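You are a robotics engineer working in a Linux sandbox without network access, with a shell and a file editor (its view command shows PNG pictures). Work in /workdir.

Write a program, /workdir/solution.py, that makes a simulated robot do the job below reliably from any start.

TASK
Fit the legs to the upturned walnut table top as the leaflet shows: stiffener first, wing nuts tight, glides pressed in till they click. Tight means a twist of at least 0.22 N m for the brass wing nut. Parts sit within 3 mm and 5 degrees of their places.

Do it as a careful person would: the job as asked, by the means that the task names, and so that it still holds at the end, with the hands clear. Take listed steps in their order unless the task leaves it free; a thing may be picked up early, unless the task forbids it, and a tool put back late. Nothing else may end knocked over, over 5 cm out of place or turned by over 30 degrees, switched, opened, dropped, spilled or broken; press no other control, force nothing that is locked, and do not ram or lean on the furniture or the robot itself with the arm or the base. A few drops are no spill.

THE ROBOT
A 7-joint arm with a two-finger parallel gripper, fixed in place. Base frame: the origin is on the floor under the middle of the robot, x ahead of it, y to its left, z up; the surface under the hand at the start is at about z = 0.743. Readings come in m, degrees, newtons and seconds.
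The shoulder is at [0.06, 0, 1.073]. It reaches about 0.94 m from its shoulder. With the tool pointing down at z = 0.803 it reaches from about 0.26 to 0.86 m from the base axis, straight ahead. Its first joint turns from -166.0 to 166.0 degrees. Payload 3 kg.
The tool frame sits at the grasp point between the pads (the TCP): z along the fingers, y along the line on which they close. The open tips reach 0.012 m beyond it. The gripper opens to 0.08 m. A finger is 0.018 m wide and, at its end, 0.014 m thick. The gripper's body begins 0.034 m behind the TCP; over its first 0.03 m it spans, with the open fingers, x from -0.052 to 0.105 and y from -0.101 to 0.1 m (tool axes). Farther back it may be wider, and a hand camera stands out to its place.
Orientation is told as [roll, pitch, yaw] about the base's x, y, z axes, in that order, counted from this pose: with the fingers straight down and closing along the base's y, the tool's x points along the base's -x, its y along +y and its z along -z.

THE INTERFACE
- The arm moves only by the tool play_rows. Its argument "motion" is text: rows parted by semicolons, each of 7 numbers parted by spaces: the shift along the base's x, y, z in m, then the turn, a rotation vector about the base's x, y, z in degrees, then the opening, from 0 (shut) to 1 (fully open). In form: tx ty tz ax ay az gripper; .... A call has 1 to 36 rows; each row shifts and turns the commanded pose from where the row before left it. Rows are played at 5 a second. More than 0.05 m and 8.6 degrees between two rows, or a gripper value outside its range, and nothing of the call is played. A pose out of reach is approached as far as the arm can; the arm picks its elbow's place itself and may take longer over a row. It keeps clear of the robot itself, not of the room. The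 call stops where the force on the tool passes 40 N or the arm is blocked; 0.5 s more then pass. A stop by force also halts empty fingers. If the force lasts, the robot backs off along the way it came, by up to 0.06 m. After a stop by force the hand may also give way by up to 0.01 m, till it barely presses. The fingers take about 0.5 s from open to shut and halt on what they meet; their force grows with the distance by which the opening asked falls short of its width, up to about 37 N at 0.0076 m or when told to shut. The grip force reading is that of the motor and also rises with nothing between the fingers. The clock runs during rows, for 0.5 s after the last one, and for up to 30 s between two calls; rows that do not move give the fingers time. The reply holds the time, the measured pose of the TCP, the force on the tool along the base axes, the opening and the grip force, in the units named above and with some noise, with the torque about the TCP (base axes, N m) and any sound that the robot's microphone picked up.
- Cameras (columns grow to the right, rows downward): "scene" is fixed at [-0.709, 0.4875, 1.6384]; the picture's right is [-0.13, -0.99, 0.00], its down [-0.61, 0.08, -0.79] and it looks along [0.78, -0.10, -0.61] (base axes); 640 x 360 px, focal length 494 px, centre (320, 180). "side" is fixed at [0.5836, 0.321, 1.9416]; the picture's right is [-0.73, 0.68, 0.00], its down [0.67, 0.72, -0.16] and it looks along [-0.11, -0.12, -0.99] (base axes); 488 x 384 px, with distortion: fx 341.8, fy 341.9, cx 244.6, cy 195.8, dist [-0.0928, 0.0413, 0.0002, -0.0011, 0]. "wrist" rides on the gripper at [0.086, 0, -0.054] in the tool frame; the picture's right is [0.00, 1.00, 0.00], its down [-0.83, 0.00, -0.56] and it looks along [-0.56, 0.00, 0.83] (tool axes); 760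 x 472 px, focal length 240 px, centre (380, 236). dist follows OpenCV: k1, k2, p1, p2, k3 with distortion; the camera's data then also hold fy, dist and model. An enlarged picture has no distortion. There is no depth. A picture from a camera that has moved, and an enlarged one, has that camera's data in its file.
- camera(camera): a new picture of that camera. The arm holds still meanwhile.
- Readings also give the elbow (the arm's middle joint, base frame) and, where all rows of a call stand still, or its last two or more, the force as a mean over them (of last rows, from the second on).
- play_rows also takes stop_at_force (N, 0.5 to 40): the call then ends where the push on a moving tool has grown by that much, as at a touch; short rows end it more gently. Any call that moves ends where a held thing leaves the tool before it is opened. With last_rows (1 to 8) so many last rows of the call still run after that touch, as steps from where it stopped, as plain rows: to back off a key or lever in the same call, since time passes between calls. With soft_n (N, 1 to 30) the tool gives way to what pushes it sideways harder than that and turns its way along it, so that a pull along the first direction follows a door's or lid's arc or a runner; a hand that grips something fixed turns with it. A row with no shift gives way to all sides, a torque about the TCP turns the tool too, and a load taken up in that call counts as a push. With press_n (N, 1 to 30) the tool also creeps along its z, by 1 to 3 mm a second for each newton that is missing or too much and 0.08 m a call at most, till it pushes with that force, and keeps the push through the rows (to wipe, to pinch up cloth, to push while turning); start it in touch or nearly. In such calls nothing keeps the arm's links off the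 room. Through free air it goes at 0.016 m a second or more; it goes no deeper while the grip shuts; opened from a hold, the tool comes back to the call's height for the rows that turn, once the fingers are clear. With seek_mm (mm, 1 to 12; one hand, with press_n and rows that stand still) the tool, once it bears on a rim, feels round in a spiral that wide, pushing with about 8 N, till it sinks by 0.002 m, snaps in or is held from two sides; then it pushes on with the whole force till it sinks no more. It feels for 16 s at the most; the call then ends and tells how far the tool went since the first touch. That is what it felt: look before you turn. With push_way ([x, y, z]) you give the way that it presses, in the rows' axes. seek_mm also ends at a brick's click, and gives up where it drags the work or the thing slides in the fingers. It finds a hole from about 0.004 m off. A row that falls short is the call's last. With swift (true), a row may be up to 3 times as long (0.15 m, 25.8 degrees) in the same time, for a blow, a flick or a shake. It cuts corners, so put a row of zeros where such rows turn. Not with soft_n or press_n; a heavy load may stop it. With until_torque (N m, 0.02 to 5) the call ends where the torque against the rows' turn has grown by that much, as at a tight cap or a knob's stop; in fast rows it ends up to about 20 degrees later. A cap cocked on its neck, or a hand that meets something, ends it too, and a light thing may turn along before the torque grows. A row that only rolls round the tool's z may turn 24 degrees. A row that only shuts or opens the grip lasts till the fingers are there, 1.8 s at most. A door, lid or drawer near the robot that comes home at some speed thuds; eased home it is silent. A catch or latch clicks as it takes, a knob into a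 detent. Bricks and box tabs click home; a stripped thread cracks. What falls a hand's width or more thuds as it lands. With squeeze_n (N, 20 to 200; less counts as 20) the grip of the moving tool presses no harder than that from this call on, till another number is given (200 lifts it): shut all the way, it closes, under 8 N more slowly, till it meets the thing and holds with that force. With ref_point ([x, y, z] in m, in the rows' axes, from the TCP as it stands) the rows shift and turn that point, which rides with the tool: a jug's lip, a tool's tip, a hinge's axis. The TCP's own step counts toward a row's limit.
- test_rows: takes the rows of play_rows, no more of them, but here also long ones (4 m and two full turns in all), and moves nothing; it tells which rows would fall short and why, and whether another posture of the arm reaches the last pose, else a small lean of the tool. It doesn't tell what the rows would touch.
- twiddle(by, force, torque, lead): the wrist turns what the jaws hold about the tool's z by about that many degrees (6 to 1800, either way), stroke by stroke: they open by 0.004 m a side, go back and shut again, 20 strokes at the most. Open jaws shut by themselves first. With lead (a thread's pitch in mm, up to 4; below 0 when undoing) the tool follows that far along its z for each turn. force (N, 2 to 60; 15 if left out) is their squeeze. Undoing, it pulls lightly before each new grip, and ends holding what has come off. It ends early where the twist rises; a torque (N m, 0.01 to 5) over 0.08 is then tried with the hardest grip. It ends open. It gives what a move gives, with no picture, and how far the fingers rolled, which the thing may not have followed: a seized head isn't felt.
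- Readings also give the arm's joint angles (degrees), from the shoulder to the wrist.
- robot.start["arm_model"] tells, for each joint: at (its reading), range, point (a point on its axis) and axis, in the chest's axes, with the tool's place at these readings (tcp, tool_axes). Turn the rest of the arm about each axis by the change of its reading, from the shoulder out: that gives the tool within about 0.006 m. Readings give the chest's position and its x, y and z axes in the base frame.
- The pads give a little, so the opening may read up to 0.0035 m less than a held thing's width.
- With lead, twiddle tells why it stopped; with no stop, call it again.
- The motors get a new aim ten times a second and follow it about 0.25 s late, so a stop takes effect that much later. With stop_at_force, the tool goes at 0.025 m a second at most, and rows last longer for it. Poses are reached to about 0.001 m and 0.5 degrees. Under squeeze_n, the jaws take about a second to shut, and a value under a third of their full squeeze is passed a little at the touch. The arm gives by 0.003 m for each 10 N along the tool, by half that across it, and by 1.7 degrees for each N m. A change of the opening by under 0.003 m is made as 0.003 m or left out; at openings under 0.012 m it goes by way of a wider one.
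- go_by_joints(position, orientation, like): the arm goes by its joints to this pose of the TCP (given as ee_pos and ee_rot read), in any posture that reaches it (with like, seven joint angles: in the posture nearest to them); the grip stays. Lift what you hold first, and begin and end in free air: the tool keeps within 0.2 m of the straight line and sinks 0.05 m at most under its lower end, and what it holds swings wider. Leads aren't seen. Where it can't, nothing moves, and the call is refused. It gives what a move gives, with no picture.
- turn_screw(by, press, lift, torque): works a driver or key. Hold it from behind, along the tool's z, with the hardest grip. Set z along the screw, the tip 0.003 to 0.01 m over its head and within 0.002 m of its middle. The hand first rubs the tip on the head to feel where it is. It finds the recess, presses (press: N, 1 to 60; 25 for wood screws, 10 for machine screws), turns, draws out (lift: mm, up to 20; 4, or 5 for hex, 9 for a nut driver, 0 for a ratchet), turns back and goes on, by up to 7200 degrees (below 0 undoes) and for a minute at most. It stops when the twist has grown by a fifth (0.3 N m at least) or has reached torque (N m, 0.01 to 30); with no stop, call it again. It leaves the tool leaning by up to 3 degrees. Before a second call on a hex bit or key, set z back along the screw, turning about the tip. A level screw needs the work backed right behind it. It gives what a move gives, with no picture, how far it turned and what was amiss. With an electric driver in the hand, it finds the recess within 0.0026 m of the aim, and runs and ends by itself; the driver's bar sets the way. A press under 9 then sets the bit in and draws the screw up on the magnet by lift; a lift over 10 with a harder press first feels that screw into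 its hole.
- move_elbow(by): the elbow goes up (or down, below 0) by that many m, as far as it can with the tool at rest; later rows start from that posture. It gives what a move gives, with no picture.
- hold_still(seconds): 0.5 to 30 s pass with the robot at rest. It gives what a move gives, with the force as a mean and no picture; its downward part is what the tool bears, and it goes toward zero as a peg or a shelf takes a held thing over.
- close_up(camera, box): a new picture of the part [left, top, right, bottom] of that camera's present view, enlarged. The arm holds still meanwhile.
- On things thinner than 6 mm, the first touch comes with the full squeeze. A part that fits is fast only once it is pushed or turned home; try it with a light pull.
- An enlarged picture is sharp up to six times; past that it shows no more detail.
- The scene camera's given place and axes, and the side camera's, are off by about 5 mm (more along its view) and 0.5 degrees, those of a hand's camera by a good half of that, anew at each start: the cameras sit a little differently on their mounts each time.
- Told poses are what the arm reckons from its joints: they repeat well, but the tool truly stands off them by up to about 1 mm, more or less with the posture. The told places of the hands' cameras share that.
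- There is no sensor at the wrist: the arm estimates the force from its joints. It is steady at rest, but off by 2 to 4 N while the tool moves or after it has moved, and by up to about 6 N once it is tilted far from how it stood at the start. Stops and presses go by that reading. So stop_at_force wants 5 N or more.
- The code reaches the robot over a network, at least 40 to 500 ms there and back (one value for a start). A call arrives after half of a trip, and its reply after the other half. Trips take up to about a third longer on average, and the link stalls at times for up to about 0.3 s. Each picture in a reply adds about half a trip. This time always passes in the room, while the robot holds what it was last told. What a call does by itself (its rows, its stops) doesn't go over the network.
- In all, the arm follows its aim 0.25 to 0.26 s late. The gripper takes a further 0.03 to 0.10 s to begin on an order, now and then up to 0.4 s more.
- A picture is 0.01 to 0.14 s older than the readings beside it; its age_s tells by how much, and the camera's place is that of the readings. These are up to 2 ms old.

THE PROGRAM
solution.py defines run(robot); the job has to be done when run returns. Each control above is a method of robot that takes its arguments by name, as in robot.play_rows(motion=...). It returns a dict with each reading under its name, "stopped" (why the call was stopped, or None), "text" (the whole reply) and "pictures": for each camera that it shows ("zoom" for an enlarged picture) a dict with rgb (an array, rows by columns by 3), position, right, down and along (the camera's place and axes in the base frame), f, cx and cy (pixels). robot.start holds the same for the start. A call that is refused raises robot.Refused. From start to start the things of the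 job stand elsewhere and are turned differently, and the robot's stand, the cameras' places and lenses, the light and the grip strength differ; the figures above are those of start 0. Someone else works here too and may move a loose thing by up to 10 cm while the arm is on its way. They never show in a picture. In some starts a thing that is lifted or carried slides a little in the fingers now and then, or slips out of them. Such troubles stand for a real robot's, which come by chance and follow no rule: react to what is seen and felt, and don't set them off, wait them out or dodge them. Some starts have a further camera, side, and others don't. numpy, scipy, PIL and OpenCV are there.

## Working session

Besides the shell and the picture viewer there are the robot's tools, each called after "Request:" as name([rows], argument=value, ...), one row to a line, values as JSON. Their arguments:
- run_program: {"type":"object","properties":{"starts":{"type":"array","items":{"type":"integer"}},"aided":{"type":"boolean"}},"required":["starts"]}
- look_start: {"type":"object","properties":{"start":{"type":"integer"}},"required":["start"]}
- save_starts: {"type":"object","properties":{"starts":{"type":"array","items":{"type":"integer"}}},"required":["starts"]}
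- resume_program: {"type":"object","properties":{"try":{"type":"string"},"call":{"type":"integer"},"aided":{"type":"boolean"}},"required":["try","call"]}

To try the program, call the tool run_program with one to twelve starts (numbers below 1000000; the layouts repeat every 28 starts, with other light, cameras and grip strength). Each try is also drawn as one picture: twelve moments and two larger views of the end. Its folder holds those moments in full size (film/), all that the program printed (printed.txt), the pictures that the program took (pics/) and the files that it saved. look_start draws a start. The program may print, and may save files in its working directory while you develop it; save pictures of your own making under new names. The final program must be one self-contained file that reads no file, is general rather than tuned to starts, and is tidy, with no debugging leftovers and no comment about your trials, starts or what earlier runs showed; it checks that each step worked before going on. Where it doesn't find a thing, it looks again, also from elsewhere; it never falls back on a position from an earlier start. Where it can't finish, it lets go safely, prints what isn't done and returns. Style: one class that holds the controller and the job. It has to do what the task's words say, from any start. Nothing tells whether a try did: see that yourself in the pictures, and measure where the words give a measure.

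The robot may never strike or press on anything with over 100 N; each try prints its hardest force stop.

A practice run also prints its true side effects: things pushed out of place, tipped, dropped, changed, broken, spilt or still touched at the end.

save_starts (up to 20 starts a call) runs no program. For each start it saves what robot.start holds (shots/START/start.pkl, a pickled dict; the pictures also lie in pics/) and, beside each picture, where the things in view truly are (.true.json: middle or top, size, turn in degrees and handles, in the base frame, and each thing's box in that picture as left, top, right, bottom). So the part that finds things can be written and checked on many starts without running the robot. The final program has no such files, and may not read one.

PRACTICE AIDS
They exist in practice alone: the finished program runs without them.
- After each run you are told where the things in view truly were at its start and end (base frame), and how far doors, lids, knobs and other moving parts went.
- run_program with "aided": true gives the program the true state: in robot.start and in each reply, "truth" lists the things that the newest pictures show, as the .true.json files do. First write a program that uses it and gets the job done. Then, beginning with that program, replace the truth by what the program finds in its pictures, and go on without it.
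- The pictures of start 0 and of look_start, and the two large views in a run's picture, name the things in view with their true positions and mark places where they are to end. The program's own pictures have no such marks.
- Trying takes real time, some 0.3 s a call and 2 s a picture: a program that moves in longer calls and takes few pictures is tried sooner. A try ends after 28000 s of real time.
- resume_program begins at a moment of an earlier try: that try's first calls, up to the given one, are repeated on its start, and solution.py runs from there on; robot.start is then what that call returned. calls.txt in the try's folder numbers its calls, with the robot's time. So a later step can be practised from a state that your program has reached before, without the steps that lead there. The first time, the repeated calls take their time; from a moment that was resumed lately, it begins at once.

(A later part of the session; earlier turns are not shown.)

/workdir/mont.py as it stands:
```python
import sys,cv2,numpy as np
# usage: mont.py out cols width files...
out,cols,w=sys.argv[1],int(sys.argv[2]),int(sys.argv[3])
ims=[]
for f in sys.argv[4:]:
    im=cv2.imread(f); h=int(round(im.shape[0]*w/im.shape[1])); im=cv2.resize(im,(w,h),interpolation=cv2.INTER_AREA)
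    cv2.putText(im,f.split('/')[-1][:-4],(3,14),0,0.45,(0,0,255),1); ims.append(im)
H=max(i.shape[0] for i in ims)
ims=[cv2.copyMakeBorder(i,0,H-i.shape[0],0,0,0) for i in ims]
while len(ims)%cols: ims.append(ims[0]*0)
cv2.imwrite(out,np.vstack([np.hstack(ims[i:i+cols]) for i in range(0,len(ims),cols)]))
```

Request:
run_program(starts=[22,23,24,25,26,27,100,101,102,103,104,105])

```text
start 22: the program ran to its end; ended at 1459 s after 744 calls; force stops 0; side effects: none; picture: runs/063_start22/film.png
truly, at the start (base frame, m): steel stiffener middle [0.537, -0.284, 0.747], turned -11.0 degrees; steel leg frame middle [0.481, 0.349, 0.8], turned -86.0 degrees; steel leg frame middle [0.496, -0.191, 0.8], turned -92.0 degrees; wide washer middle [0.421, 0.457, 0.767], turned -92.0 degrees; wide washer middle [0.481, 0.455, 0.767], turned -92.0 degrees; wide washer middle [0.541, 0.453, 0.767], turned -92.0 degrees; wide washer middle [0.601, 0.451, 0.767], turned -92.0 degrees; brass wing nut middle [0.334, -0.37, 0.75], turned 42.0 degrees; white glide middle [0.337, 0.468, 0.75], turned 54.0 degrees; brass wing nut middle [0.504, -0.365, 0.75], turned 29.0 degrees; white glide middle [0.388, 0.555, 0.75], turned 95.0 degrees; brass wing nut middle [0.417, -0.381, 0.75], turned 42.0 degrees; white glide middle [0.691, 0.221, 0.75], turned 163.0 degrees; brass wing nut middle [0.326, -0.282, 0.75], turned -164.0 degrees; white glide middle [0.684, 0.412, 0.75], turned 113.0 degrees; walnut table top middle [0.5, 0.08, 0.766], turned -90.0 degrees
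truly, at the end (base frame, m): steel stiffener middle [0.499, 0.08, 0.764], turned 90.0 degrees; steel leg frame middle [0.498, 0.224, 0.831], turned -90.0 degrees; steel leg frame middle [0.498, -0.066, 0.831], turned -90.0 degrees; wide washer middle [0.459, -0.066, 0.776], turned 147.0 degrees; wide washer middle [0.459, 0.224, 0.776], turned -119.0 degrees; wide washer middle [0.54, 0.224, 0.776], turned 43.0 degrees; wide washer middle [0.539, -0.066, 0.776], turned -62.0 degrees; brass wing nut middle [0.539, -0.065, 0.787], turned 97.0 degrees; white glide middle [0.372, 0.224, 0.892], turned 84.0 degrees; brass wing nut middle [0.539, 0.225, 0.787], turned -15.0 degrees; white glide middle [0.372, -0.066, 0.892], turned -22.0 degrees; brass wing nut middle [0.459, -0.065, 0.787], turned 20.0 degrees; white glide middle [0.624, 0.225, 0.892], turned -167.0 degrees; brass wing nut middle [0.459, 0.225, 0.787], turned -160.0 degrees; white glide middle [0.624, -0.065, 0.892], turned 83.0 degrees; walnut table top middle [0.499, 0.08, 0.766], turned -90.0 degrees
Setback: the part isn't in its seat
Setback: the part has slipped out of the fingers
Setback: the fingers haven't got hold of the part
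Setback: the part can't be taken as it lies
Setback: the hand can't get at the stiffener
Setback: there is no room to let go of the part as it is held
The legs are fitted.

start 23: the program ran to its end; ended at 1202 s after 613 calls; force stops 0; side effects: none; picture: runs/063_start23/film.png
truly, at the start (base frame, m): steel stiffener middle [0.606, 0.104, 0.747], turned 46.0 degrees; steel leg frame middle [0.298, 0.653, 0.8], turned -38.0 degrees; steel leg frame middle [0.521, 0.119, 0.8], turned -49.0 degrees; wide washer middle [0.055, 0.525, 0.767], turned -45.0 degrees; wide washer middle [0.098, 0.567, 0.767], turned -45.0 degrees; wide washer middle [0.14, 0.609, 0.767], turned -45.0 degrees; wide washer middle [0.183, 0.652, 0.767], turned -45.0 degrees; brass wing nut middle [0.678, 0.113, 0.75], turned 92.0 degrees; white glide middle [0.01, 0.676, 0.75], turned -140.0 degrees; brass wing nut middle [0.736, 0.287, 0.75], turned -27.0 degrees; white glide middle [0.037, 0.451, 0.75], turned -114.0 degrees; brass wing nut middle [0.557, -0.013, 0.75], turned -12.0 degrees; white glide middle [0.2, 0.78, 0.75], turned -37.0 degrees; brass wing nut middle [0.692, -0.041, 0.75], turned 117.0 degrees; white glide middle [-0.039, 0.621, 0.75], turned -150.0 degrees; walnut table top middle [0.368, 0.339, 0.766], turned -45.0 degrees
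truly, at the end (base frame, m): steel stiffener middle [0.367, 0.339, 0.764], turned 135.0 degrees; steel leg frame middle [0.265, 0.443, 0.831], turned -45.0 degrees; steel leg frame middle [0.469, 0.236, 0.831], turned -45.0 degrees; wide washer middle [0.441, 0.209, 0.776], turned -15.0 degrees; wide washer middle [0.236, 0.413, 0.776], turned -15.0 degrees; wide washer middle [0.293, 0.47, 0.776], turned 75.0 degrees; wide washer middle [0.498, 0.265, 0.776], turned -15.0 degrees; brass wing nut middle [0.293, 0.47, 0.787], turned 57.0 degrees; white glide middle [0.558, 0.326, 0.892], turned -170.0 degrees; brass wing nut middle [0.236, 0.414, 0.787], turned -28.0 degrees; white glide middle [0.176, 0.354, 0.892], turned -84.0 degrees; brass wing nut middle [0.441, 0.209, 0.787], turned 39.0 degrees; white glide middle [0.355, 0.531, 0.892], turned 23.0 degrees; brass wing nut middle [0.498, 0.265, 0.787], turned 41.0 degrees; white glide middle [0.381, 0.146, 0.892], turned 150.0 degrees; walnut table top middle [0.367, 0.34, 0.766], turned -45.0 degrees
The legs are fitted.

start 24: the program ran to its end; ended at 1102 s after 579 calls; force stops 0; side effects: none; picture: runs/063_start24/film.png
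truly, at the start (base frame, m): steel stiffener middle [0.572, -0.006, 0.747], turned 140.0 degrees; steel leg frame middle [0.205, 0.564, 0.8], turned -50.0 degrees; steel leg frame middle [0.753, 0.265, 0.8], turned -38.0 degrees; wide washer middle [0.091, 0.56, 0.767], turned -45.0 degrees; wide washer middle [0.133, 0.602, 0.767], turned -45.0 degrees; wide washer middle [0.175, 0.645, 0.767], turned -45.0 degrees; wide washer middle [0.218, 0.687, 0.767], turned -45.0 degrees; brass wing nut middle [0.63, 0.141, 0.75], turned -46.0 degrees; white glide middle [-0.015, 0.635, 0.75], turned -124.0 degrees; brass wing nut middle [0.82, 0.12, 0.75], turned -12.0 degrees; white glide middle [0.272, 0.748, 0.75], turned 179.0 degrees; brass wing nut middle [0.719, 0.063, 0.75], turned 119.0 degrees; white glide middle [0.318, 0.703, 0.75], turned 148.0 degrees; brass wing nut middle [0.664, 0.033, 0.75], turned 60.0 degrees; white glide middle [0.051, 0.71, 0.75], turned -134.0 degrees; fittings holder middle [0.134, 0.643, 0.753], turned -45.0 degrees
truly, at the end (base frame, m): steel stiffener middle [0.403, 0.374, 0.764], turned -45.0 degrees; steel leg frame middle [0.3, 0.476, 0.831], turned -45.0 degrees; steel leg frame middle [0.507, 0.272, 0.831], turned -45.0 degrees; wide washer middle [0.477, 0.243, 0.776], turned -15.0 degrees; wide washer middle [0.272, 0.448, 0.776], turned -1.0 degrees; wide washer middle [0.329, 0.505, 0.776], turned 74.0 degrees; wide washer middle [0.534, 0.3, 0.776], turned -15.0 degrees; brass wing nut middle [0.272, 0.449, 0.787], turned -116.0 degrees; white glide middle [0.212, 0.386, 0.892], turned -123.0 degrees; brass wing nut middle [0.534, 0.3, 0.787], turned 31.0 degrees; white glide middle [0.596, 0.361, 0.892],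 turned 119.0 degrees; brass wing nut middle [0.477, 0.243, 0.787], turned 54.0 degrees; white glide middle [0.389, 0.566, 0.892], turned 179.0 degrees; brass wing nut middle [0.329, 0.505, 0.787], turned 30.0 degrees; white glide middle [0.417, 0.183, 0.892], turned -164.0 degrees; walnut table top middle [0.403, 0.374, 0.766], turned -45.0 degrees
The legs are fitted.

start 25: the program ran to its end; ended at 1182 s after 594 calls; force stops 0; side effects: none; picture: runs/063_start25/film.png
truly, at the start (base frame, m): steel stiffener middle [0.62, 0.107, 0.747], turned 46.0 degrees; steel leg frame middle [0.203, 0.535, 0.8], turned -47.0 degrees; steel leg frame middle [0.515, 0.102, 0.8], turned -45.0 degrees; wide washer middle [0.111, 0.549, 0.767], turned -44.0 degrees; wide washer middle [0.152, 0.593, 0.767], turned -44.0 degrees; wide washer middle [0.194, 0.636, 0.767], turned -44.0 degrees; wide washer middle [0.236, 0.679, 0.767], turned -44.0 degrees; brass wing nut middle [0.724, 0.096, 0.75], turned -38.0 degrees; white glide middle [0.112, 0.351, 0.75], turned -51.0 degrees; brass wing nut middle [0.8, 0.187, 0.75], turned -44.0 degrees; white glide middle [-0.042, 0.683, 0.75], turned -21.0 degrees; brass wing nut middle [0.571, -0.037, 0.75], turned 22.0 degrees; white glide middle [0.322, 0.668, 0.75], turned 179.0 degrees; brass wing nut middle [0.642, 0.004, 0.75], turned 73.0 degrees; white glide middle [-0.018, 0.506, 0.75], turned -134.0 degrees; walnut table top middle [0.368, 0.339, 0.766], turned -45.0 degrees
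truly, at the end (base frame, m): steel stiffener middle [0.369, 0.339, 0.764], turned 135.0 degrees; steel leg frame middle [0.264, 0.441, 0.831], turned -45.0 degrees; steel leg frame middle [0.469, 0.236, 0.831], turned -45.0 degrees; wide washer middle [0.237, 0.414, 0.776], turned 1.0 degrees; wide washer middle [0.294, 0.471, 0.776], turned 76.0 degrees; wide washer middle [0.442, 0.208, 0.776], turned -14.0 degrees; wide washer middle [0.498, 0.265, 0.776], turned -15.0 degrees; brass wing nut middle [0.293, 0.47, 0.787], turned 45.0 degrees; white glide middle [0.176, 0.352, 0.892], turned -171.0 degrees; brass wing nut middle [0.498, 0.265, 0.787], turned -15.0 degrees; white glide middle [0.38, 0.147, 0.892], turned -37.0 degrees; brass wing nut middle [0.237, 0.414, 0.787], turned 39.0 degrees; white glide middle [0.353, 0.531, 0.892], turned -121.0 degrees; brass wing nut middle [0.442, 0.209, 0.787], turned 46.0 degrees; white glide middle [0.558, 0.326, 0.892], turned 166.0 degrees; walnut table top middle [0.368, 0.339, 0.766], turned -45.0 degrees
The legs are fitted.

start 26: the program ran to its end; ended at 1615 s after 765 calls; force stops 0; side effects: none; picture: runs/063_start26/film.png
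truly, at the start (base frame, m): steel stiffener middle [0.616, -0.25, 0.747], turned -3.0 degrees; steel leg frame middle [0.588, 0.342, 0.8], turned -90.0 degrees; steel leg frame middle [0.595, -0.187, 0.8], turned -92.0 degrees; wide washer middle [0.55, 0.437, 0.767], turned -91.0 degrees; wide washer middle [0.61, 0.436, 0.767], turned -91.0 degrees; wide washer middle [0.67, 0.434, 0.767], turned -91.0 degrees; wide washer middle [0.73, 0.433, 0.767], turned -91.0 degrees; brass wing nut middle [0.673, -0.3, 0.75], turned 128.0 degrees; white glide middle [0.726, 0.565, 0.75], turned 80.0 degrees; brass wing nut middle [0.803, -0.174, 0.75], turned 99.0 degrees; white glide middle [0.478, 0.419, 0.75], turned -32.0 degrees; brass wing nut middle [0.589, -0.386, 0.75], turned -143.0 degrees; white glide middle [0.503, 0.619, 0.75], turned 27.0 degrees; brass wing nut middle [0.729, -0.383, 0.75], turned 133.0 degrees; white glide middle [0.769, 0.319, 0.75], turned 173.0 degrees; walnut table top middle [0.6, 0.08, 0.766], turned -90.0 degrees
truly, at the end (base frame, m): steel stiffener middle [0.6, 0.08, 0.764], turned 90.0 degrees; steel leg frame middle [0.6, 0.224, 0.831], turned -90.0 degrees; steel leg frame middle [0.599, -0.065, 0.831], turned -90.0 degrees; wide washer middle [0.56, 0.225, 0.776], turned -62.0 degrees; wide washer middle [0.56, -0.065, 0.776], turned -46.0 degrees; wide washer middle [0.64, 0.225, 0.776], turned -61.0 degrees; wide washer middle [0.639, -0.065, 0.776], turned -47.0 degrees; brass wing nut middle [0.64, 0.225, 0.787], turned 166.0 degrees; white glide middle [0.725, -0.065, 0.892], turned -70.0 degrees; brass wing nut middle [0.56, 0.225, 0.787], turned 18.0 degrees; white glide middle [0.726, 0.224, 0.892], turned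 -2.0 degrees; brass wing nut middle [0.56, -0.065, 0.787], turned -171.0 degrees; white glide middle [0.474, 0.224, 0.892], turned 27.0 degrees; brass wing nut middle [0.64, -0.065, 0.787], turned 19.0 degrees; white glide middle [0.869, 0.33, 0.753], turned 105.0 degrees; fittings holder middle [0.641, 0.463, 0.753], turned -91.0 degrees
Setback: the part has slipped out of the fingers
Setback: stopped in row 3: the arm was blocked (forearm on something outside); the commanded pose is now the measured one
Setback: the part is no longer where it was
Setback: a glide had to be pushed
Setback: the hand can't get at the glide
Setback: the hand can't get at the glide
Setback: the hand can't get at the glide
Setback: the hand can't get at the glide
Setback: the hand can't get at the glide
Setback: the hand can't get at the glide
Not done: glide

start 27: the program ran to its end; ended at 1317 s after 597 calls; force stops 0; side effects: none; picture: runs/063_start27/film.png
truly, at the start (base frame, m): steel stiffener middle [0.669, 0.054, 0.747], turned 49.0 degrees; steel leg frame middle [0.266, 0.537, 0.8], turned -49.0 degrees; steel leg frame middle [0.613, 0.125, 0.8], turned -47.0 degrees; wide washer middle [0.13, 0.511, 0.767], turned -41.0 degrees; wide washer middle [0.17, 0.556, 0.767], turned -41.0 degrees; wide washer middle [0.21, 0.601, 0.767], turned -41.0 degrees; wide washer middle [0.249, 0.646, 0.767], turned -41.0 degrees; brass wing nut middle [0.695, -0.011, 0.75], turned 28.0 degrees; white glide middle [0.311, 0.807, 0.75], turned 151.0 degrees; brass wing nut middle [0.72, 0.315, 0.75], turned 122.0 degrees; white glide middle [0.356, 0.704, 0.75], turned 167.0 degrees; brass wing nut middle [0.802, 0.116, 0.75], turned 48.0 degrees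; white glide middle [0.138, 0.411, 0.75], turned 8.0 degrees; brass wing nut middle [0.779, 0.35, 0.75], turned 18.0 degrees; white glide middle [0.065, 0.687, 0.75], turned -105.0 degrees; fittings holder middle [0.169, 0.597, 0.753], turned -41.0 degrees
truly, at the end (base frame, m): steel stiffener middle [0.438, 0.339, 0.764], turned 135.0 degrees; steel leg frame middle [0.335, 0.441, 0.831], turned -45.0 degrees; steel leg frame middle [0.54, 0.235, 0.831], turned -45.0 degrees; wide washer middle [0.513, 0.208, 0.776], turned 3.0 degrees; wide washer middle [0.308, 0.413, 0.776], turned -12.0 degrees; wide washer middle [0.365, 0.47, 0.776], turned 78.0 degrees; wide washer middle [0.569, 0.264, 0.776], turned -26.0 degrees; brass wing nut middle [0.512, 0.208, 0.787], turned 56.0 degrees; white glide middle [0.629, 0.325, 0.892], turned 151.0 degrees; brass wing nut middle [0.308, 0.413, 0.787], turned 125.0 degrees; white glide middle [0.424, 0.53, 0.892], turned -133.0 degrees; brass wing nut middle [0.364, 0.47, 0.787], turned 32.0 degrees; white glide middle [0.246, 0.352, 0.892], turned 24.0 degrees; brass wing nut middle [0.569, 0.264, 0.787], turned -42.0 degrees; white glide middle [0.451, 0.146, 0.892], turned -120.0 degrees; walnut table top middle [0.438, 0.339, 0.766], turned -45.0 degrees
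Setback: a nut had to be pushed
The legs are fitted.

start 100: the program ran to its end; ended at 1364 s after 689 calls; force stops 0; side effects: none; picture: runs/063_start100/film.png
truly, at the start (base frame, m): steel stiffener middle [0.647, 0.207, 0.747], turned 53.0 degrees; steel leg frame middle [0.164, 0.57, 0.8], turned -48.0 degrees; steel leg frame middle [0.565, 0.226, 0.8], turned -44.0 degrees; wide washer middle [0.072, 0.592, 0.767], turned -44.0 degrees; wide washer middle [0.114, 0.635, 0.767], turned -44.0 degrees; wide washer middle [0.156, 0.678, 0.767], turned -44.0 degrees; wide washer middle [0.198, 0.721, 0.767], turned -44.0 degrees; brass wing nut middle [0.536, 0.012, 0.75], turned -7.0 degrees; white glide middle [0.085, 0.814, 0.75], turned -177.0 degrees; brass wing nut middle [0.654, 0.066, 0.75], turned -10.0 degrees; white glide middle [0.003, 0.541, 0.75], turned -157.0 degrees; brass wing nut middle [0.717, 0.194, 0.75], turned 56.0 degrees; white glide middle [0.288, 0.77, 0.75], turned -113.0 degrees; brass wing nut middle [0.508, 0.062, 0.75], turned 18.0 degrees; white glide middle [0.019, 0.747, 0.75], turned -11.0 degrees; fittings holder middle [0.115, 0.676, 0.753], turned -44.0 degrees
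truly, at the end (base frame, m): steel stiffener middle [0.368, 0.41, 0.764], turned 135.0 degrees; steel leg frame middle [0.264, 0.513, 0.831], turned -45.0 degrees; steel leg frame middle [0.47, 0.306, 0.831], turned -44.0 degrees; wide washer middle [0.442, 0.279, 0.776], turned -179.0 degrees; wide washer middle [0.237, 0.484, 0.776], turned -14.0 degrees; wide washer middle [0.293, 0.541, 0.776], turned -12.0 degrees; wide washer middle [0.498, 0.336, 0.776], turned -14.0 degrees; brass wing nut middle [0.442, 0.279, 0.787], turned 63.0 degrees; white glide middle [0.558, 0.396, 0.892], turned 157.0 degrees; brass wing nut middle [0.498, 0.336, 0.787], turned 30.0 degrees; white glide middle [0.175, 0.423, 0.892], turned -142.0 degrees; brass wing nut middle [0.293, 0.541, 0.787], turned 46.0 degrees; white glide middle [0.353, 0.602, 0.892], turned -52.0 degrees; brass wing nut middle [0.237, 0.484, 0.787], turned 66.0 degrees; white glide middle [0.381, 0.217, 0.892], turned -10.0 degrees; walnut table top middle [0.368, 0.41, 0.766], turned -45.0 degrees
Setback: the part has slipped out of the fingers
Setback: the part is no longer where it was
Setback: the held part can't be made out
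Setback: the part has slipped out of the fingers
The legs are fitted.

start 101: the program ran to its end; ended at 1217 s after 615 calls; force stops 0; side effects: none; picture: runs/063_start101/film.png
truly, at the start (base frame, m): steel stiffener middle [0.653, 0.03, 0.747], turned 37.0 degrees; steel leg frame middle [0.127, 0.542, 0.8], turned 126.0 degrees; steel leg frame middle [0.527, 0.168, 0.8], turned -44.0 degrees; wide washer middle [0.02, 0.56, 0.767], turned -45.0 degrees; wide washer middle [0.062, 0.602, 0.767], turned -45.0 degrees; wide washer middle [0.105, 0.645, 0.767], turned -45.0 degrees; wide washer middle [0.147, 0.687, 0.767], turned -45.0 degrees; brass wing nut middle [0.435, 0.013, 0.75], turned 171.0 degrees; white glide middle [0.26, 0.683, 0.75], turned 36.0 degrees; brass wing nut middle [0.591, 0.09, 0.75], turned -54.0 degrees; white glide middle [-0.053, 0.666, 0.75], turned -159.0 degrees; brass wing nut middle [0.723, 0.208, 0.75], turned 128.0 degrees; white glide middle [0.298, 0.759, 0.75], turned -151.0 degrees; brass wing nut middle [0.538, 0.054, 0.75], turned 169.0 degrees; white glide middle [0.191, 0.762, 0.75], turned -132.0 degrees
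truly, at the end (base frame, m): steel stiffener middle [0.332, 0.375, 0.764], turned 135.0 degrees; steel leg frame middle [0.229, 0.477, 0.831], turned 135.0 degrees; steel leg frame middle [0.434, 0.272, 0.831], turned -45.0 degrees; wide washer middle [0.406, 0.244, 0.776], turned -165.0 degrees; wide washer middle [0.202, 0.449, 0.776], turned -15.0 degrees; wide washer middle [0.258, 0.506, 0.776], turned 76.0 degrees; wide washer middle [0.463, 0.301, 0.776], turned -15.0 degrees; brass wing nut middle [0.201, 0.449, 0.787], turned -122.0 degrees; white glide middle [0.318, 0.566, 0.892], turned 96.0 degrees; brass wing nut middle [0.258, 0.506, 0.787], turned -137.0 degrees; white glide middle [0.345, 0.183, 0.892], turned 91.0 degrees; brass wing nut middle [0.463, 0.301, 0.787], turned 35.0 degrees; white glide middle [0.523, 0.361, 0.892], turned -165.0 degrees; brass wing nut middle [0.406, 0.244, 0.787], turned -122.0 degrees; white glide middle [0.14, 0.387, 0.892], turned -72.0 degrees; walnut table top middle [0.332, 0.375, 0.766], turned -45.0 degrees
Setback: the part is no longer where it was
The legs are fitted.

start 102: the program ran to its end; ended at 1627 s after 754 calls; force stops 0; side effects: none; picture: runs/063_start102/film.png
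truly, at the start (base frame, m): steel stiffener middle [0.733, 0.103, 0.747], turned 46.0 degrees; steel leg frame middle [0.267, 0.469, 0.8], turned 140.0 degrees; steel leg frame middle [0.626, 0.081, 0.8], turned -44.0 degrees; wide washer middle [0.141, 0.463, 0.767], turned -45.0 degrees; wide washer middle [0.184, 0.506, 0.767], turned -45.0 degrees; wide washer middle [0.226, 0.548, 0.767], turned -45.0 degrees; wide washer middle [0.269, 0.59, 0.767], turned -45.0 degrees; brass wing nut middle [0.807, 0.015, 0.75], turned 156.0 degrees; white glide middle [0.118, 0.682, 0.75], turned -112.0 degrees; brass wing nut middle [0.779, -0.14, 0.75], turned -80.0 degrees; white glide middle [0.146, 0.641, 0.75], turned -39.0 degrees; brass wing nut middle [0.677, 0.271, 0.75], turned 139.0 degrees; white glide middle [0.043, 0.57, 0.75], turned 111.0 degrees; brass wing nut middle [0.74, -0.015, 0.75], turned -27.0 degrees; white glide middle [0.186, 0.684, 0.75], turned 28.0 degrees; fittings holder middle [0.185, 0.547, 0.753], turned -45.0 degrees
truly, at the end (base frame, m): steel stiffener middle [0.438, 0.268, 0.764], turned 135.0 degrees; steel leg frame middle [0.335, 0.37, 0.831], turned 135.0 degrees; steel leg frame middle [0.542, 0.166, 0.831], turned -45.0 degrees; wide washer middle [0.307, 0.342, 0.776], turned 0.0 degrees; wide washer middle [0.513, 0.138, 0.776], turned 0.0 degrees; wide washer middle [0.364, 0.399, 0.776], turned -30.0 degrees; wide washer middle [0.569, 0.194, 0.776], turned -15.0 degrees; brass wing nut middle [0.569, 0.194, 0.787], turned 137.0 degrees; white glide middle [0.631, 0.255, 0.892], turned -142.0 degrees; brass wing nut middle [0.512, 0.137, 0.787], turned -105.0 degrees; white glide middle [0.424, 0.459, 0.892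], turned -38.0 degrees; brass wing nut middle [0.307, 0.343, 0.787], turned -128.0 degrees; white glide middle [0.246, 0.281, 0.892], turned 82.0 degrees; brass wing nut middle [0.364, 0.399, 0.787], turned -30.0 degrees; white glide middle [0.452, 0.077, 0.892], turned 8.0 degrees; walnut table top middle [0.438, 0.268, 0.766], turned -45.0 degrees
Setback: the held part can't be made out
Setback: the part has slipped out of the fingers
The legs are fitted.

start 103: the program ran to its end; ended at 1220 s after 581 calls; force stops 0; side effects: none; picture: runs/063_start103/film.png
truly, at the start (base frame, m): steel stiffener middle [0.543, -0.382, 0.747], turned -164.0 degrees; steel leg frame middle [0.429, 0.385, 0.8], turned -92.0 degrees; steel leg frame middle [0.408, -0.216, 0.8], turned 94.0 degrees; wide washer middle [0.36, 0.482, 0.767], turned -90.0 degrees; wide washer middle [0.42, 0.482, 0.767], turned -90.0 degrees; wide washer middle [0.48, 0.482, 0.767], turned -90.0 degrees; wide washer middle [0.54, 0.482, 0.767], turned -90.0 degrees; brass wing nut middle [0.393, -0.134, 0.75], turned -1.0 degrees; white glide middle [0.677, 0.493, 0.75], turned -37.0 degrees; brass wing nut middle [0.659, -0.237, 0.75], turned -81.0 degrees; white glide middle [0.687, 0.391, 0.75], turned 150.0 degrees; brass wing nut middle [0.317, -0.303, 0.75], turned -47.0 degrees; white glide middle [0.312, 0.456, 0.75], turned -59.0 degrees; brass wing nut middle [0.631, -0.151, 0.75], turned 18.0 degrees; white glide middle [0.745, 0.426, 0.75], turned -76.0 degrees; fittings holder middle [0.45, 0.51, 0.753], turned -90.0 degrees
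truly, at the end (base frame, m): steel stiffener middle [0.45, 0.13, 0.764], turned -90.0 degrees; steel leg frame middle [0.449, 0.274, 0.831], turned -90.0 degrees; steel leg frame middle [0.449, -0.015, 0.831], turned 90.0 degrees; wide washer middle [0.41, -0.015, 0.776], turned -60.0 degrees; wide washer middle [0.411, 0.275, 0.776], turned -105.0 degrees; wide washer middle [0.49, 0.275, 0.776], turned 30.0 degrees; wide washer middle [0.49, -0.016, 0.776], turned -90.0 degrees; brass wing nut middle [0.41, 0.275, 0.787], turned 13.0 degrees; white glide middle [0.323, -0.015, 0.892], turned 173.0 degrees; brass wing nut middle [0.49, -0.015, 0.787], turned -71.0 degrees; white glide middle [0.575, 0.274, 0.892], turned 165.0 degrees; brass wing nut middle [0.41, -0.015, 0.787], turned 6.0 degrees; white glide middle [0.323, 0.274, 0.892], turned 16.0 degrees; brass wing nut middle [0.49, 0.275, 0.787], turned 114.0 degrees; white glide middle [0.575, -0.015, 0.892], turned 164.0 degrees; walnut table top middle [0.45, 0.13, 0.766], turned -90.0 degrees
The legs are fitted.

start 104: the program ran to its end; ended at 1389 s after 610 calls; force stops 0; side effects: none; picture: runs/063_start104/film.png
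truly, at the start (base frame, m): steel stiffener middle [0.606, -0.323, 0.747], turned -6.0 degrees; steel leg frame middle [0.536, 0.292, 0.8], turned -84.0 degrees; steel leg frame middle [0.558, -0.245, 0.8], turned -90.0 degrees; wide washer middle [0.482, 0.376, 0.767], turned -92.0 degrees; wide washer middle [0.542, 0.374, 0.767], turned -92.0 degrees; wide washer middle [0.602, 0.372, 0.767], turned -92.0 degrees; wide washer middle [0.662, 0.37, 0.767], turned -92.0 degrees; brass wing nut middle [0.481, -0.375, 0.75], turned 165.0 degrees; white glide middle [0.65, 0.51, 0.75], turned -161.0 degrees; brass wing nut middle [0.584, -0.438, 0.75], turned 141.0 degrees; white glide middle [0.369, 0.167, 0.75], turned -41.0 degrees; brass wing nut middle [0.794, -0.426, 0.75], turned 170.0 degrees; white glide middle [0.428, 0.573, 0.75], turned 103.0 degrees; brass wing nut middle [0.39, -0.311, 0.75], turned -47.0 degrees; white glide middle [0.44, 0.508, 0.75], turned 137.0 degrees; walnut table top middle [0.55, 0.03, 0.766], turned -90.0 degrees
truly, at the end (base frame, m): steel stiffener middle [0.548, 0.03, 0.764], turned 90.0 degrees; steel leg frame middle [0.548, 0.175, 0.831], turned -90.0 degrees; steel leg frame middle [0.547, -0.115, 0.831], turned -90.0 degrees; wide washer middle [0.508, -0.115, 0.776], turned -62.0 degrees; wide washer middle [0.509, 0.175, 0.776], turned -47.0 degrees; wide washer middle [0.59, 0.175, 0.776], turned 28.0 degrees; wide washer middle [0.588, -0.116, 0.776], turned -62.0 degrees; brass wing nut middle [0.589, 0.175, 0.787], turned -176.0 degrees; white glide middle [0.673, -0.116, 0.892], turned 170.0 degrees; brass wing nut middle [0.508, -0.115, 0.787], turned -82.0 degrees; white glide middle [0.674, 0.174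, 0.892], turned 64.0 degrees; brass wing nut middle [0.588, -0.115, 0.787], turned -151.0 degrees; white glide middle [0.421, -0.115, 0.892], turned 58.0 degrees; brass wing nut middle [0.509, 0.175, 0.787], turned 24.0 degrees; white glide middle [0.422, 0.175, 0.892], turned 152.0 degrees; walnut table top middle [0.549, 0.03, 0.766], turned -90.0 degrees
The legs are fitted.

start 105: the program ran to its end; ended at 1373 s after 630 calls; force stops 0; side effects: none; picture: runs/063_start105/film.png
truly, at the start (base frame, m): steel stiffener middle [0.77, 0.183, 0.747], turned 51.0 degrees; steel leg frame middle [0.295, 0.568, 0.8], turned -43.0 degrees; steel leg frame middle [0.768, 0.303, 0.8], turned -46.0 degrees; wide washer middle [0.192, 0.576, 0.767], turned -47.0 degrees; wide washer middle [0.236, 0.616, 0.767], turned -47.0 degrees; wide washer middle [0.28, 0.657, 0.767], turned -47.0 degrees; wide washer middle [0.324, 0.698, 0.767], turned -47.0 degrees; brass wing nut middle [0.794, 0.133, 0.75], turned 32.0 degrees; white glide middle [0.036, 0.623, 0.75], turned -175.0 degrees; brass wing nut middle [0.613, 0.006, 0.75], turned 71.0 degrees; white glide middle [0.14, 0.494, 0.75], turned -137.0 degrees; brass wing nut middle [0.591, 0.134, 0.75], turned 42.0 degrees; white glide middle [0.193, 0.74, 0.75], turned -62.0 degrees; brass wing nut middle [0.727, 0.066, 0.75], turned 25.0 degrees; white glide middle [0.427, 0.713, 0.75], turned -129.0 degrees; walnut table top middle [0.474, 0.375, 0.766], turned -45.0 degrees
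truly, at the end (base frame, m): steel stiffener middle [0.473, 0.375, 0.764], turned 135.0 degrees; steel leg frame middle [0.37, 0.477, 0.831], turned -45.0 degrees; steel leg frame middle [0.577, 0.272, 0.831], turned -45.0 degrees; wide washer middle [0.343, 0.449, 0.776], turned -15.0 degrees; wide washer middle [0.548, 0.244, 0.776], turned -2.0 degrees; wide washer middle [0.4, 0.505, 0.776], turned -3.0 degrees; wide washer middle [0.604, 0.3, 0.776], turned -47.0 degrees; brass wing nut middle [0.604, 0.3, 0.787], turned 21.0 degrees; white glide middle [0.487, 0.183, 0.892], turned 140.0 degrees; brass wing nut middle [0.399, 0.506, 0.787], turned 126.0 degrees; white glide middle [0.281, 0.388, 0.892], turned -153.0 degrees; brass wing nut middle [0.343, 0.449, 0.787], turned 57.0 degrees; white glide middle [0.667, 0.36, 0.892], turned -77.0 degrees; brass wing nut middle [0.548, 0.244, 0.787], turned 24.0 degrees; white glide middle [0.459, 0.566, 0.892], turned -99.0 degrees; walnut table top middle [0.474, 0.375, 0.766], turned -45.0 degrees
Setback: the part has slipped out of the fingers
The legs are fitted.
```

View /workdir/runs/063_start26/film.png

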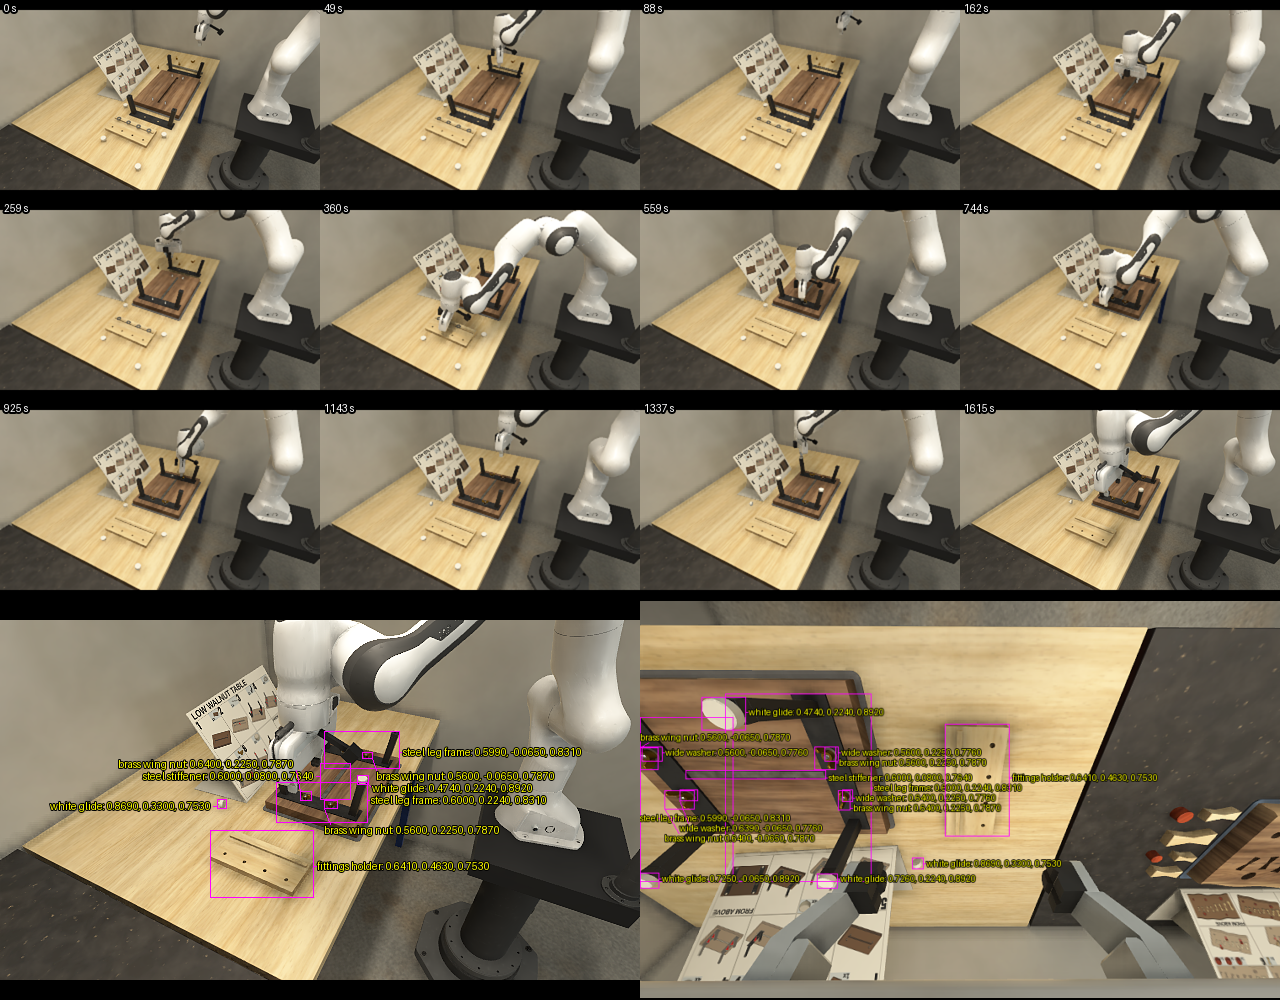

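```bash
cd /workdir; cp solution.py /tmp/final_063.py; ls runs/063_start26 runs/063_start26/film; ls runs/063_start26/pics | wc -l; ls runs/063_start26/pics | tail -150 | grep png | tr '\n' ' '; sed -n 500,680p runs/063_start26/calls.txt | awk '{printf "%s:%s:%s ", $1,$2,substr($4,1,4)}'; cat runs/063_start26/pics/$(ls runs/063_start26/pics | grep json | tail -1)
```

```text
runs/063_start26:
calls.txt
film
film.png
pics
printed.txt
solution.py

runs/063_start26/film:
00_0s.png
01_49s.png
02_88s.png
03_162s.png
04_259s.png
05_360s.png
06_559s.png
07_744s.png
08_925s.png
09_1143s.png
10_1337s.png
11_1615s.png
386
585_zoom.png 591_wrist.png 594_zoom.png 597_wrist.png 598_zoom.png 602_wrist.png 605_wrist.png 608_zoom.png 619_zoom.png 623_zoom.png 629_zoom.png 637_zoom.png 640_wrist.png 643_zoom.png 654_zoom.png 659_zoom.png 665_zoom.png 673_zoom.png 676_wrist.png 679_zoom.png 693_zoom.png 700_zoom.png 706_zoom.png 714_zoom.png 724_wrist.png 725_zoom.png 729_wrist.png 732_wrist.png 733_zoom.png 734_zoom.png 735_zoom.png 739_wrist.png 742_zoom.png 745_wrist.png 746_zoom.png 747_zoom.png 748_zoom.png 751_wrist.png 752_zoom.png 756_wrist.png 757_zoom.png 760_wrist.png 761_zoom.png 764_wrist.png 767_wrist.png 768_zoom.png 769_zoom.png 771_zoom.png 774_wrist.png 777_zoom.png 780_wrist.png 781_zoom.png 782_zoom.png 783_zoom.png 786_wrist.png 787_zoom.png 791_wrist.png 792_zoom.png 795_wrist.png 796_zoom.png 799_wrist.png 802_wrist.png 803_zoom.png 804_zoom.png 806_zoom.png 809_wrist.png 812_zoom.png 815_wrist.png 816_zoom.png 817_zoom.png 818_zoom.png 821_wrist.png 822_zoom.png 826_wrist.png 827_zoom.png 500:1028.2:play 501:1030.6:play 502:1047.4:play 503:1064.1:play 504:1066.1:play 505:1067.7:play 506:1069.2:play 507:1069.5:clos 508:1072.9:test 509:1078.8:play 510:1080.8:play 511:1082.4:play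 512:1083.8:play 513:1085.2:play 514:1086.6:play 515:1088.0:play 516:1089.3:play 517:1090.7:play 518:1092.1:play 519:1093.5:play 520:1094.8:play 521:1096.2:play 522:1097.6:play 523:1099.0:play 524:1100.4:play 525:1101.7:play 526:1103.1:play 527:1104.7:play 528:1106.3:play 529:1106.6:clos 530:1109.5:test 531:1115.2:play 532:1117.1:go_b 533:1117.7:test 534:1123.9:play 535:1124.1:came 536:1124.8:test 537:1128.4:play 538:1128.7:clos 539:1131.6:play 540:1133.0:play 541:1133.3:came 542:1133.8:clos 543:1136.3:test 544:1142.9:play 545:1143.2:came 546:1145.7:test 547:1151.9:play 548:1152.2:came 549:1153.0:test 550:1156.6:play 551:1156.9:clos 552:1158.3:test 553:1160.7:play 554:1162.3:play 555:1164.6:play 556:1166.6:play 557:1168.0:play 558:1169.3:play 559:1171.1:play 560:1171.5:test 561:1176.7:play 562:1176.9:clos 563:1179.0:play 564:1180.6:play 565:1183.2:play 566:1183.4:clos 567:1185.0:play 568:1187.0:play 569:1188.5:play 570:1189.0:test 571:1191.3:play 572:1191.6:clos 573:1193.0:test 574:1196.5:play 575:1198.0:play 576:1203.0:play 577:1204.5:play 578:1206.1:play 579:1206.4:clos 580:1208.0:test 581:1214.6:play 582:1214.9:came 583:1215.6:test 584:1219.2:play 585:1219.5:clos 586:1220.8:test 587:1223.2:play 588:1224.7:play 589:1227.1:play 590:1229.1:play 591:1230.7:play 592:1232.1:play 593:1233.8:play 594:1234.2:test 595:1240.0:play 596:1240.3:clos 597:1242.4:play 598:1244.0:play 599:1245.5:play 600:1248.1:play 601:1248.4:clos 602:1249.9:play 603:1251.9:play 604:1253.5:play 605:1253.9:test 606:1256.7:play 607:1257.0:clos 608:1258.0:test 609:1261.4:play 610:1263.0:play 611:1267.0:play 612:1268.5:play 613:1270.1:play 614:1270.4:clos 615:1271.6:test 616:1278.4:play 617:1278.6:came 618:1279.2:test 619:1282.8:play 620:1283.1:clos 621:1284.3:test 622:1286.7:play 623:1288.3:play 624:1289.8:play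 625:1291.4:play 626:1293.0:play 627:1295.3:play 628:1297.3:play 629:1298.5:play 630:1299.9:play 631:1301.7:play 632:1302.0:test 633:1309.6:play 634:1309.9:clos 635:1312.2:play 636:1313.8:play 637:1315.3:play 638:1316.9:play 639:1319.2:play 640:1323.2:play 641:1323.4:clos 642:1324.8:play 643:1326.8:play 644:1328.3:play 645:1328.8:test 646:1332.4:play 647:1332.7:clos 648:1333.7:test 649:1337.1:play 650:1338.6:play 651:1343.2:play 652:1344.8:play 653:1346.4:play 654:1346.7:clos 655:1356.2:test 656:1363.8:play 657:1367.7:play 658:1368.9:play 659:1374.5:play 660:1375.7:play 661:1376.8:play 662:1380.0:play 663:1381.6:play 664:1381.9:came 665:1382.3:clos 666:1383.6:test 667:1391.6:play 668:1392.5:play 669:1392.8:came 670:1401.2:play 671:1402.4:play 672:1402.6:came 673:1403.1:clos 674:1405.6:clos 675:1408.1:clos 676:1410.6:test 677:1413.0:play 678:1413.4:came 679:1415.6:test 680:1419.4:play {"position": [0.4338, 0.4386, 1.0941], "right": [-0.0048, 1.0, 0.0002], "down": [0.8265, 0.0037, 0.5629], "along": [0.5629, 0.0028, -0.8265], "f": 1432.0, "cx": 684.7, "cy": -227.0, "age_s": 0.056}
```

```bash
cd /workdir/runs/063_start26/pics; python3 /workdir/mont.py /tmp/m.png 4 400 724_wrist.png 725_zoom.png 729_wrist.png 732_wrist.png 733_zoom.png 734_zoom.png 735_zoom.png 739_wrist.png 742_zoom.png 745_wrist.png 746_zoom.png 747_zoom.png 748_zoom.png 751_wrist.png 752_zoom.png 756_wrist.png; sed -n 655,765p ../calls.txt | awk '{printf "%s:%s:%s ", $1,$2,substr($4,1,4)}'
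```

```text
655:1356.2:test 656:1363.8:play 657:1367.7:play 658:1368.9:play 659:1374.5:play 660:1375.7:play 661:1376.8:play 662:1380.0:play 663:1381.6:play 664:1381.9:came 665:1382.3:clos 666:1383.6:test 667:1391.6:play 668:1392.5:play 669:1392.8:came 670:1401.2:play 671:1402.4:play 672:1402.6:came 673:1403.1:clos 674:1405.6:clos 675:1408.1:clos 676:1410.6:test 677:1413.0:play 678:1413.4:came 679:1415.6:test 680:1419.4:play 681:1419.7:clos 682:1421.1:test 683:1424.9:play 684:1425.2:came 685:1425.6:clos 686:1428.2:clos 687:1430.7:clos 688:1433.4:test 689:1438.6:play 690:1438.8:came 691:1439.3:clos 692:1441.8:test 693:1449.8:play 694:1451.0:play 695:1451.2:came 696:1451.7:clos 697:1460.3:play 698:1461.5:play 699:1461.7:came 700:1462.2:clos 701:1464.7:test 702:1470.0:play 703:1470.3:came 704:1478.6:play 705:1479.8:play 706:1480.0:came 707:1480.5:clos 708:1483.0:clos 709:1485.7:clos 710:1488.5:test 711:1490.8:play 712:1491.1:came 713:1493.5:test 714:1497.3:play 715:1497.6:clos 716:1499.1:test 717:1502.8:play 718:1503.1:came 719:1503.6:clos 720:1506.4:clos 721:1508.9:clos 722:1511.6:test 723:1516.8:play 724:1517.1:came 725:1517.6:clos 726:1520.1:test 727:1528.0:play 728:1529.2:play 729:1529.5:came 730:1530.0:clos 731:1538.4:play 732:1539.6:play 733:1539.9:came 734:1540.4:clos 735:1543.1:test 736:1548.5:play 737:1548.8:came 738:1556.9:play 739:1558.1:play 740:1558.4:came 741:1558.8:clos 742:1561.5:clos 743:1564.1:clos 744:1566.8:test 745:1569.2:play 746:1569.5:came 747:1571.8:test 748:1575.6:play 749:1575.9:clos 750:1577.3:test 751:1581.0:play 752:1581.3:came 753:1581.8:clos 754:1584.3:clos 755:1586.8:clos 756:1589.5:test 757:1594.7:play 758:1595.0:came 759:1595.4:clos 760:1598.0:test 761:1605.9:play 762:1607.1:play 763:1607.4:came 764:1607.9:clos 765:1615.1:play 
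```

View /tmp/m.png

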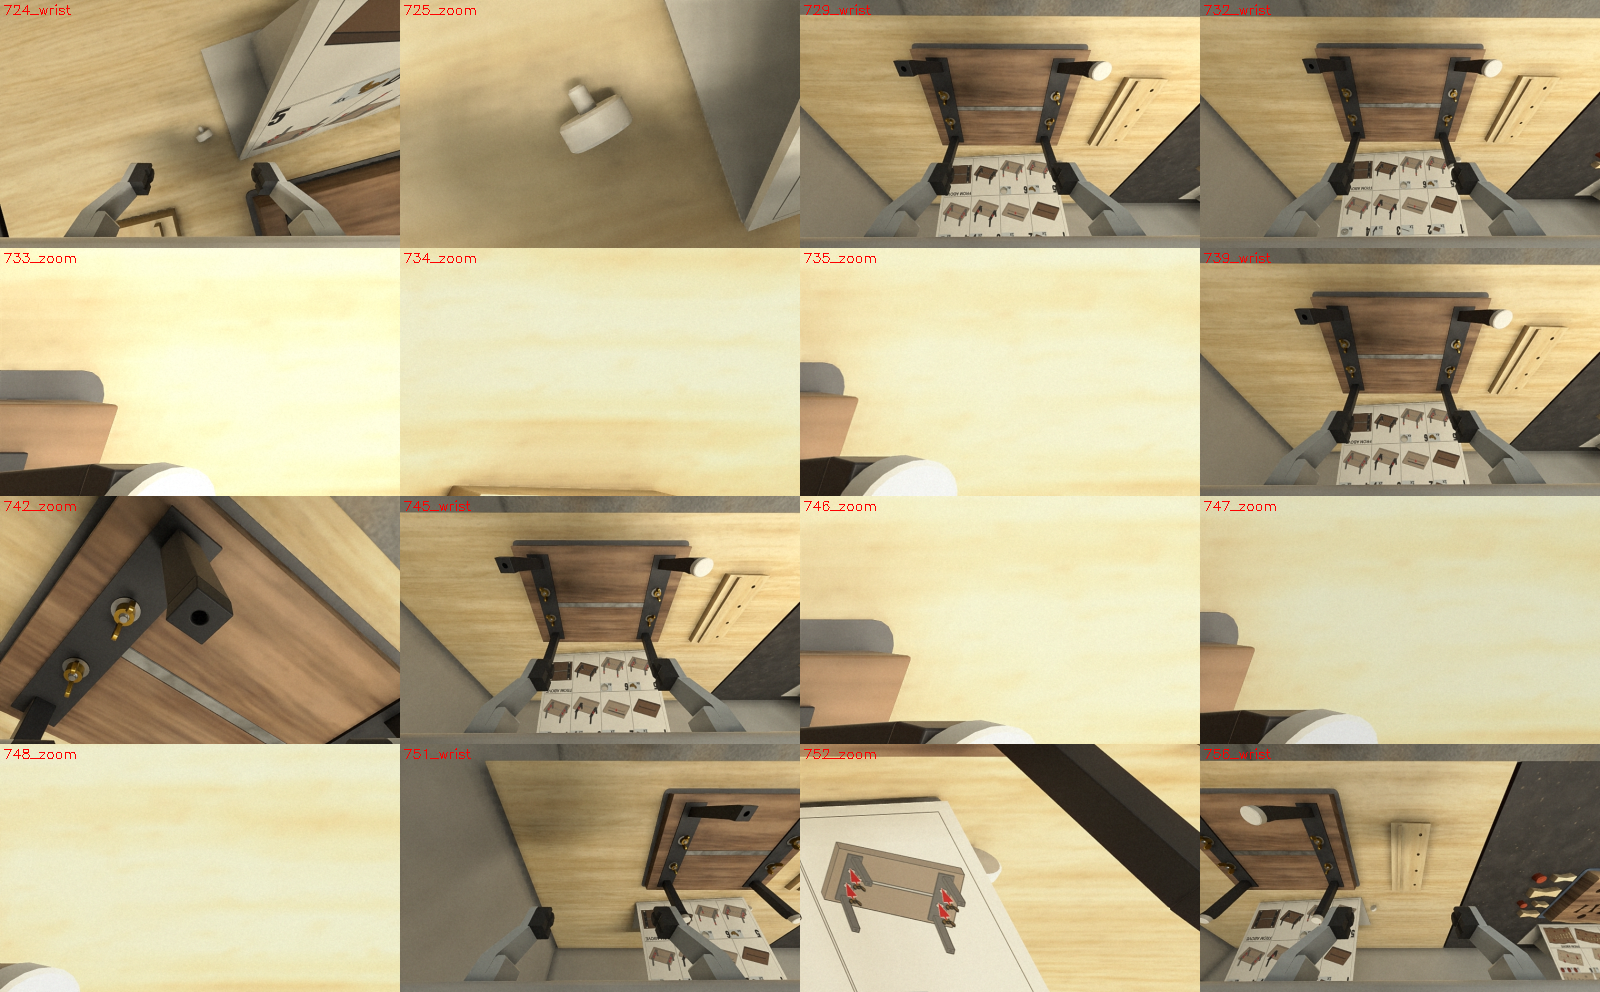

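```bash
cd /workdir/runs/063_start26/pics; python3 /workdir/mont.py /tmp/m.png 4 400 585_zoom.png 591_wrist.png 594_zoom.png 597_wrist.png 598_zoom.png 602_wrist.png 605_wrist.png 608_zoom.png 640_wrist.png 643_zoom.png 654_zoom.png 676_wrist.png 679_zoom.png 693_zoom.png 700_zoom.png 714_zoom.png; for f in 585_zoom 591_wrist 594_zoom 597_wrist 598_zoom 602_wrist 605_wrist 608_zoom 640_wrist 676_wrist 724_wrist; do echo $f $(cut -c1-140 $f.json); done
```

```text
585_zoom {"position": [0.5548, -0.0444, 0.9014], "right": [0.2287, 0.9736, 0.0023], "down": [0.8021, -0.1898, 0.5663], "along": [0.5516, -0.1276, -0.
591_wrist {"position": [0.6857, 0.296, 0.9444], "right": [-0.2559, 0.9667, -0.0037], "down": [0.798, 0.2133, 0.5636], "along": [0.5456, 0.1413, -0.826
594_zoom {"position": [0.6861, 0.2965, 0.8587], "right": [-0.2559, 0.9667, -0.0037], "down": [0.7978, 0.2134, 0.5639], "along": [0.5459, 0.1413, -0.8
597_wrist {"position": [0.6859, 0.2962, 0.9139], "right": [-0.2557, 0.9667, -0.0037], "down": [0.7979, 0.2132, 0.5639], "along": [0.546, 0.1412, -0.82
598_zoom {"position": [0.6859, 0.2962, 0.9139], "right": [-0.2557, 0.9667, -0.0037], "down": [0.7979, 0.2133, 0.5639], "along": [0.546, 0.1412, -0.82
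602_wrist {"position": [0.434, 0.0793, 1.0945], "right": [-0.0005, 1.0, 0.0009], "down": [0.8273, -0.0001, 0.5619], "along": [0.5619, 0.001, -0.8273],
605_wrist {"position": [0.4029, 0.3752, 0.9442], "right": [-0.4984, 0.8669, -0.001], "down": [0.717, 0.4128, 0.5618], "along": [0.4875, 0.2792, -0.827
608_zoom {"position": [0.4032, 0.3756, 0.8587], "right": [-0.4984, 0.8669, -0.0012], "down": [0.7165, 0.4128, 0.5623], "along": [0.488, 0.2795, -0.82
640_wrist {"position": [0.4599, 0.5437, 0.9429], "right": [-0.8648, 0.502, -0.0], "down": [0.4146, 0.7143, 0.5638], "along": [0.2831, 0.4876, -0.8259]
676_wrist {"position": [0.7593, 0.5843, 0.982], "right": [0.499, -0.8666, 0.002], "down": [-0.8666, -0.499, 0.0098], "along": [-0.0075, -0.0066, -0.99
724_wrist {"position": [0.8821, 0.3286, 0.9533], "right": [-0.2586, -0.9659, -0.0038], "down": [-0.9659, 0.2586, -0.0016], "along": [0.0026, 0.0032, -
```

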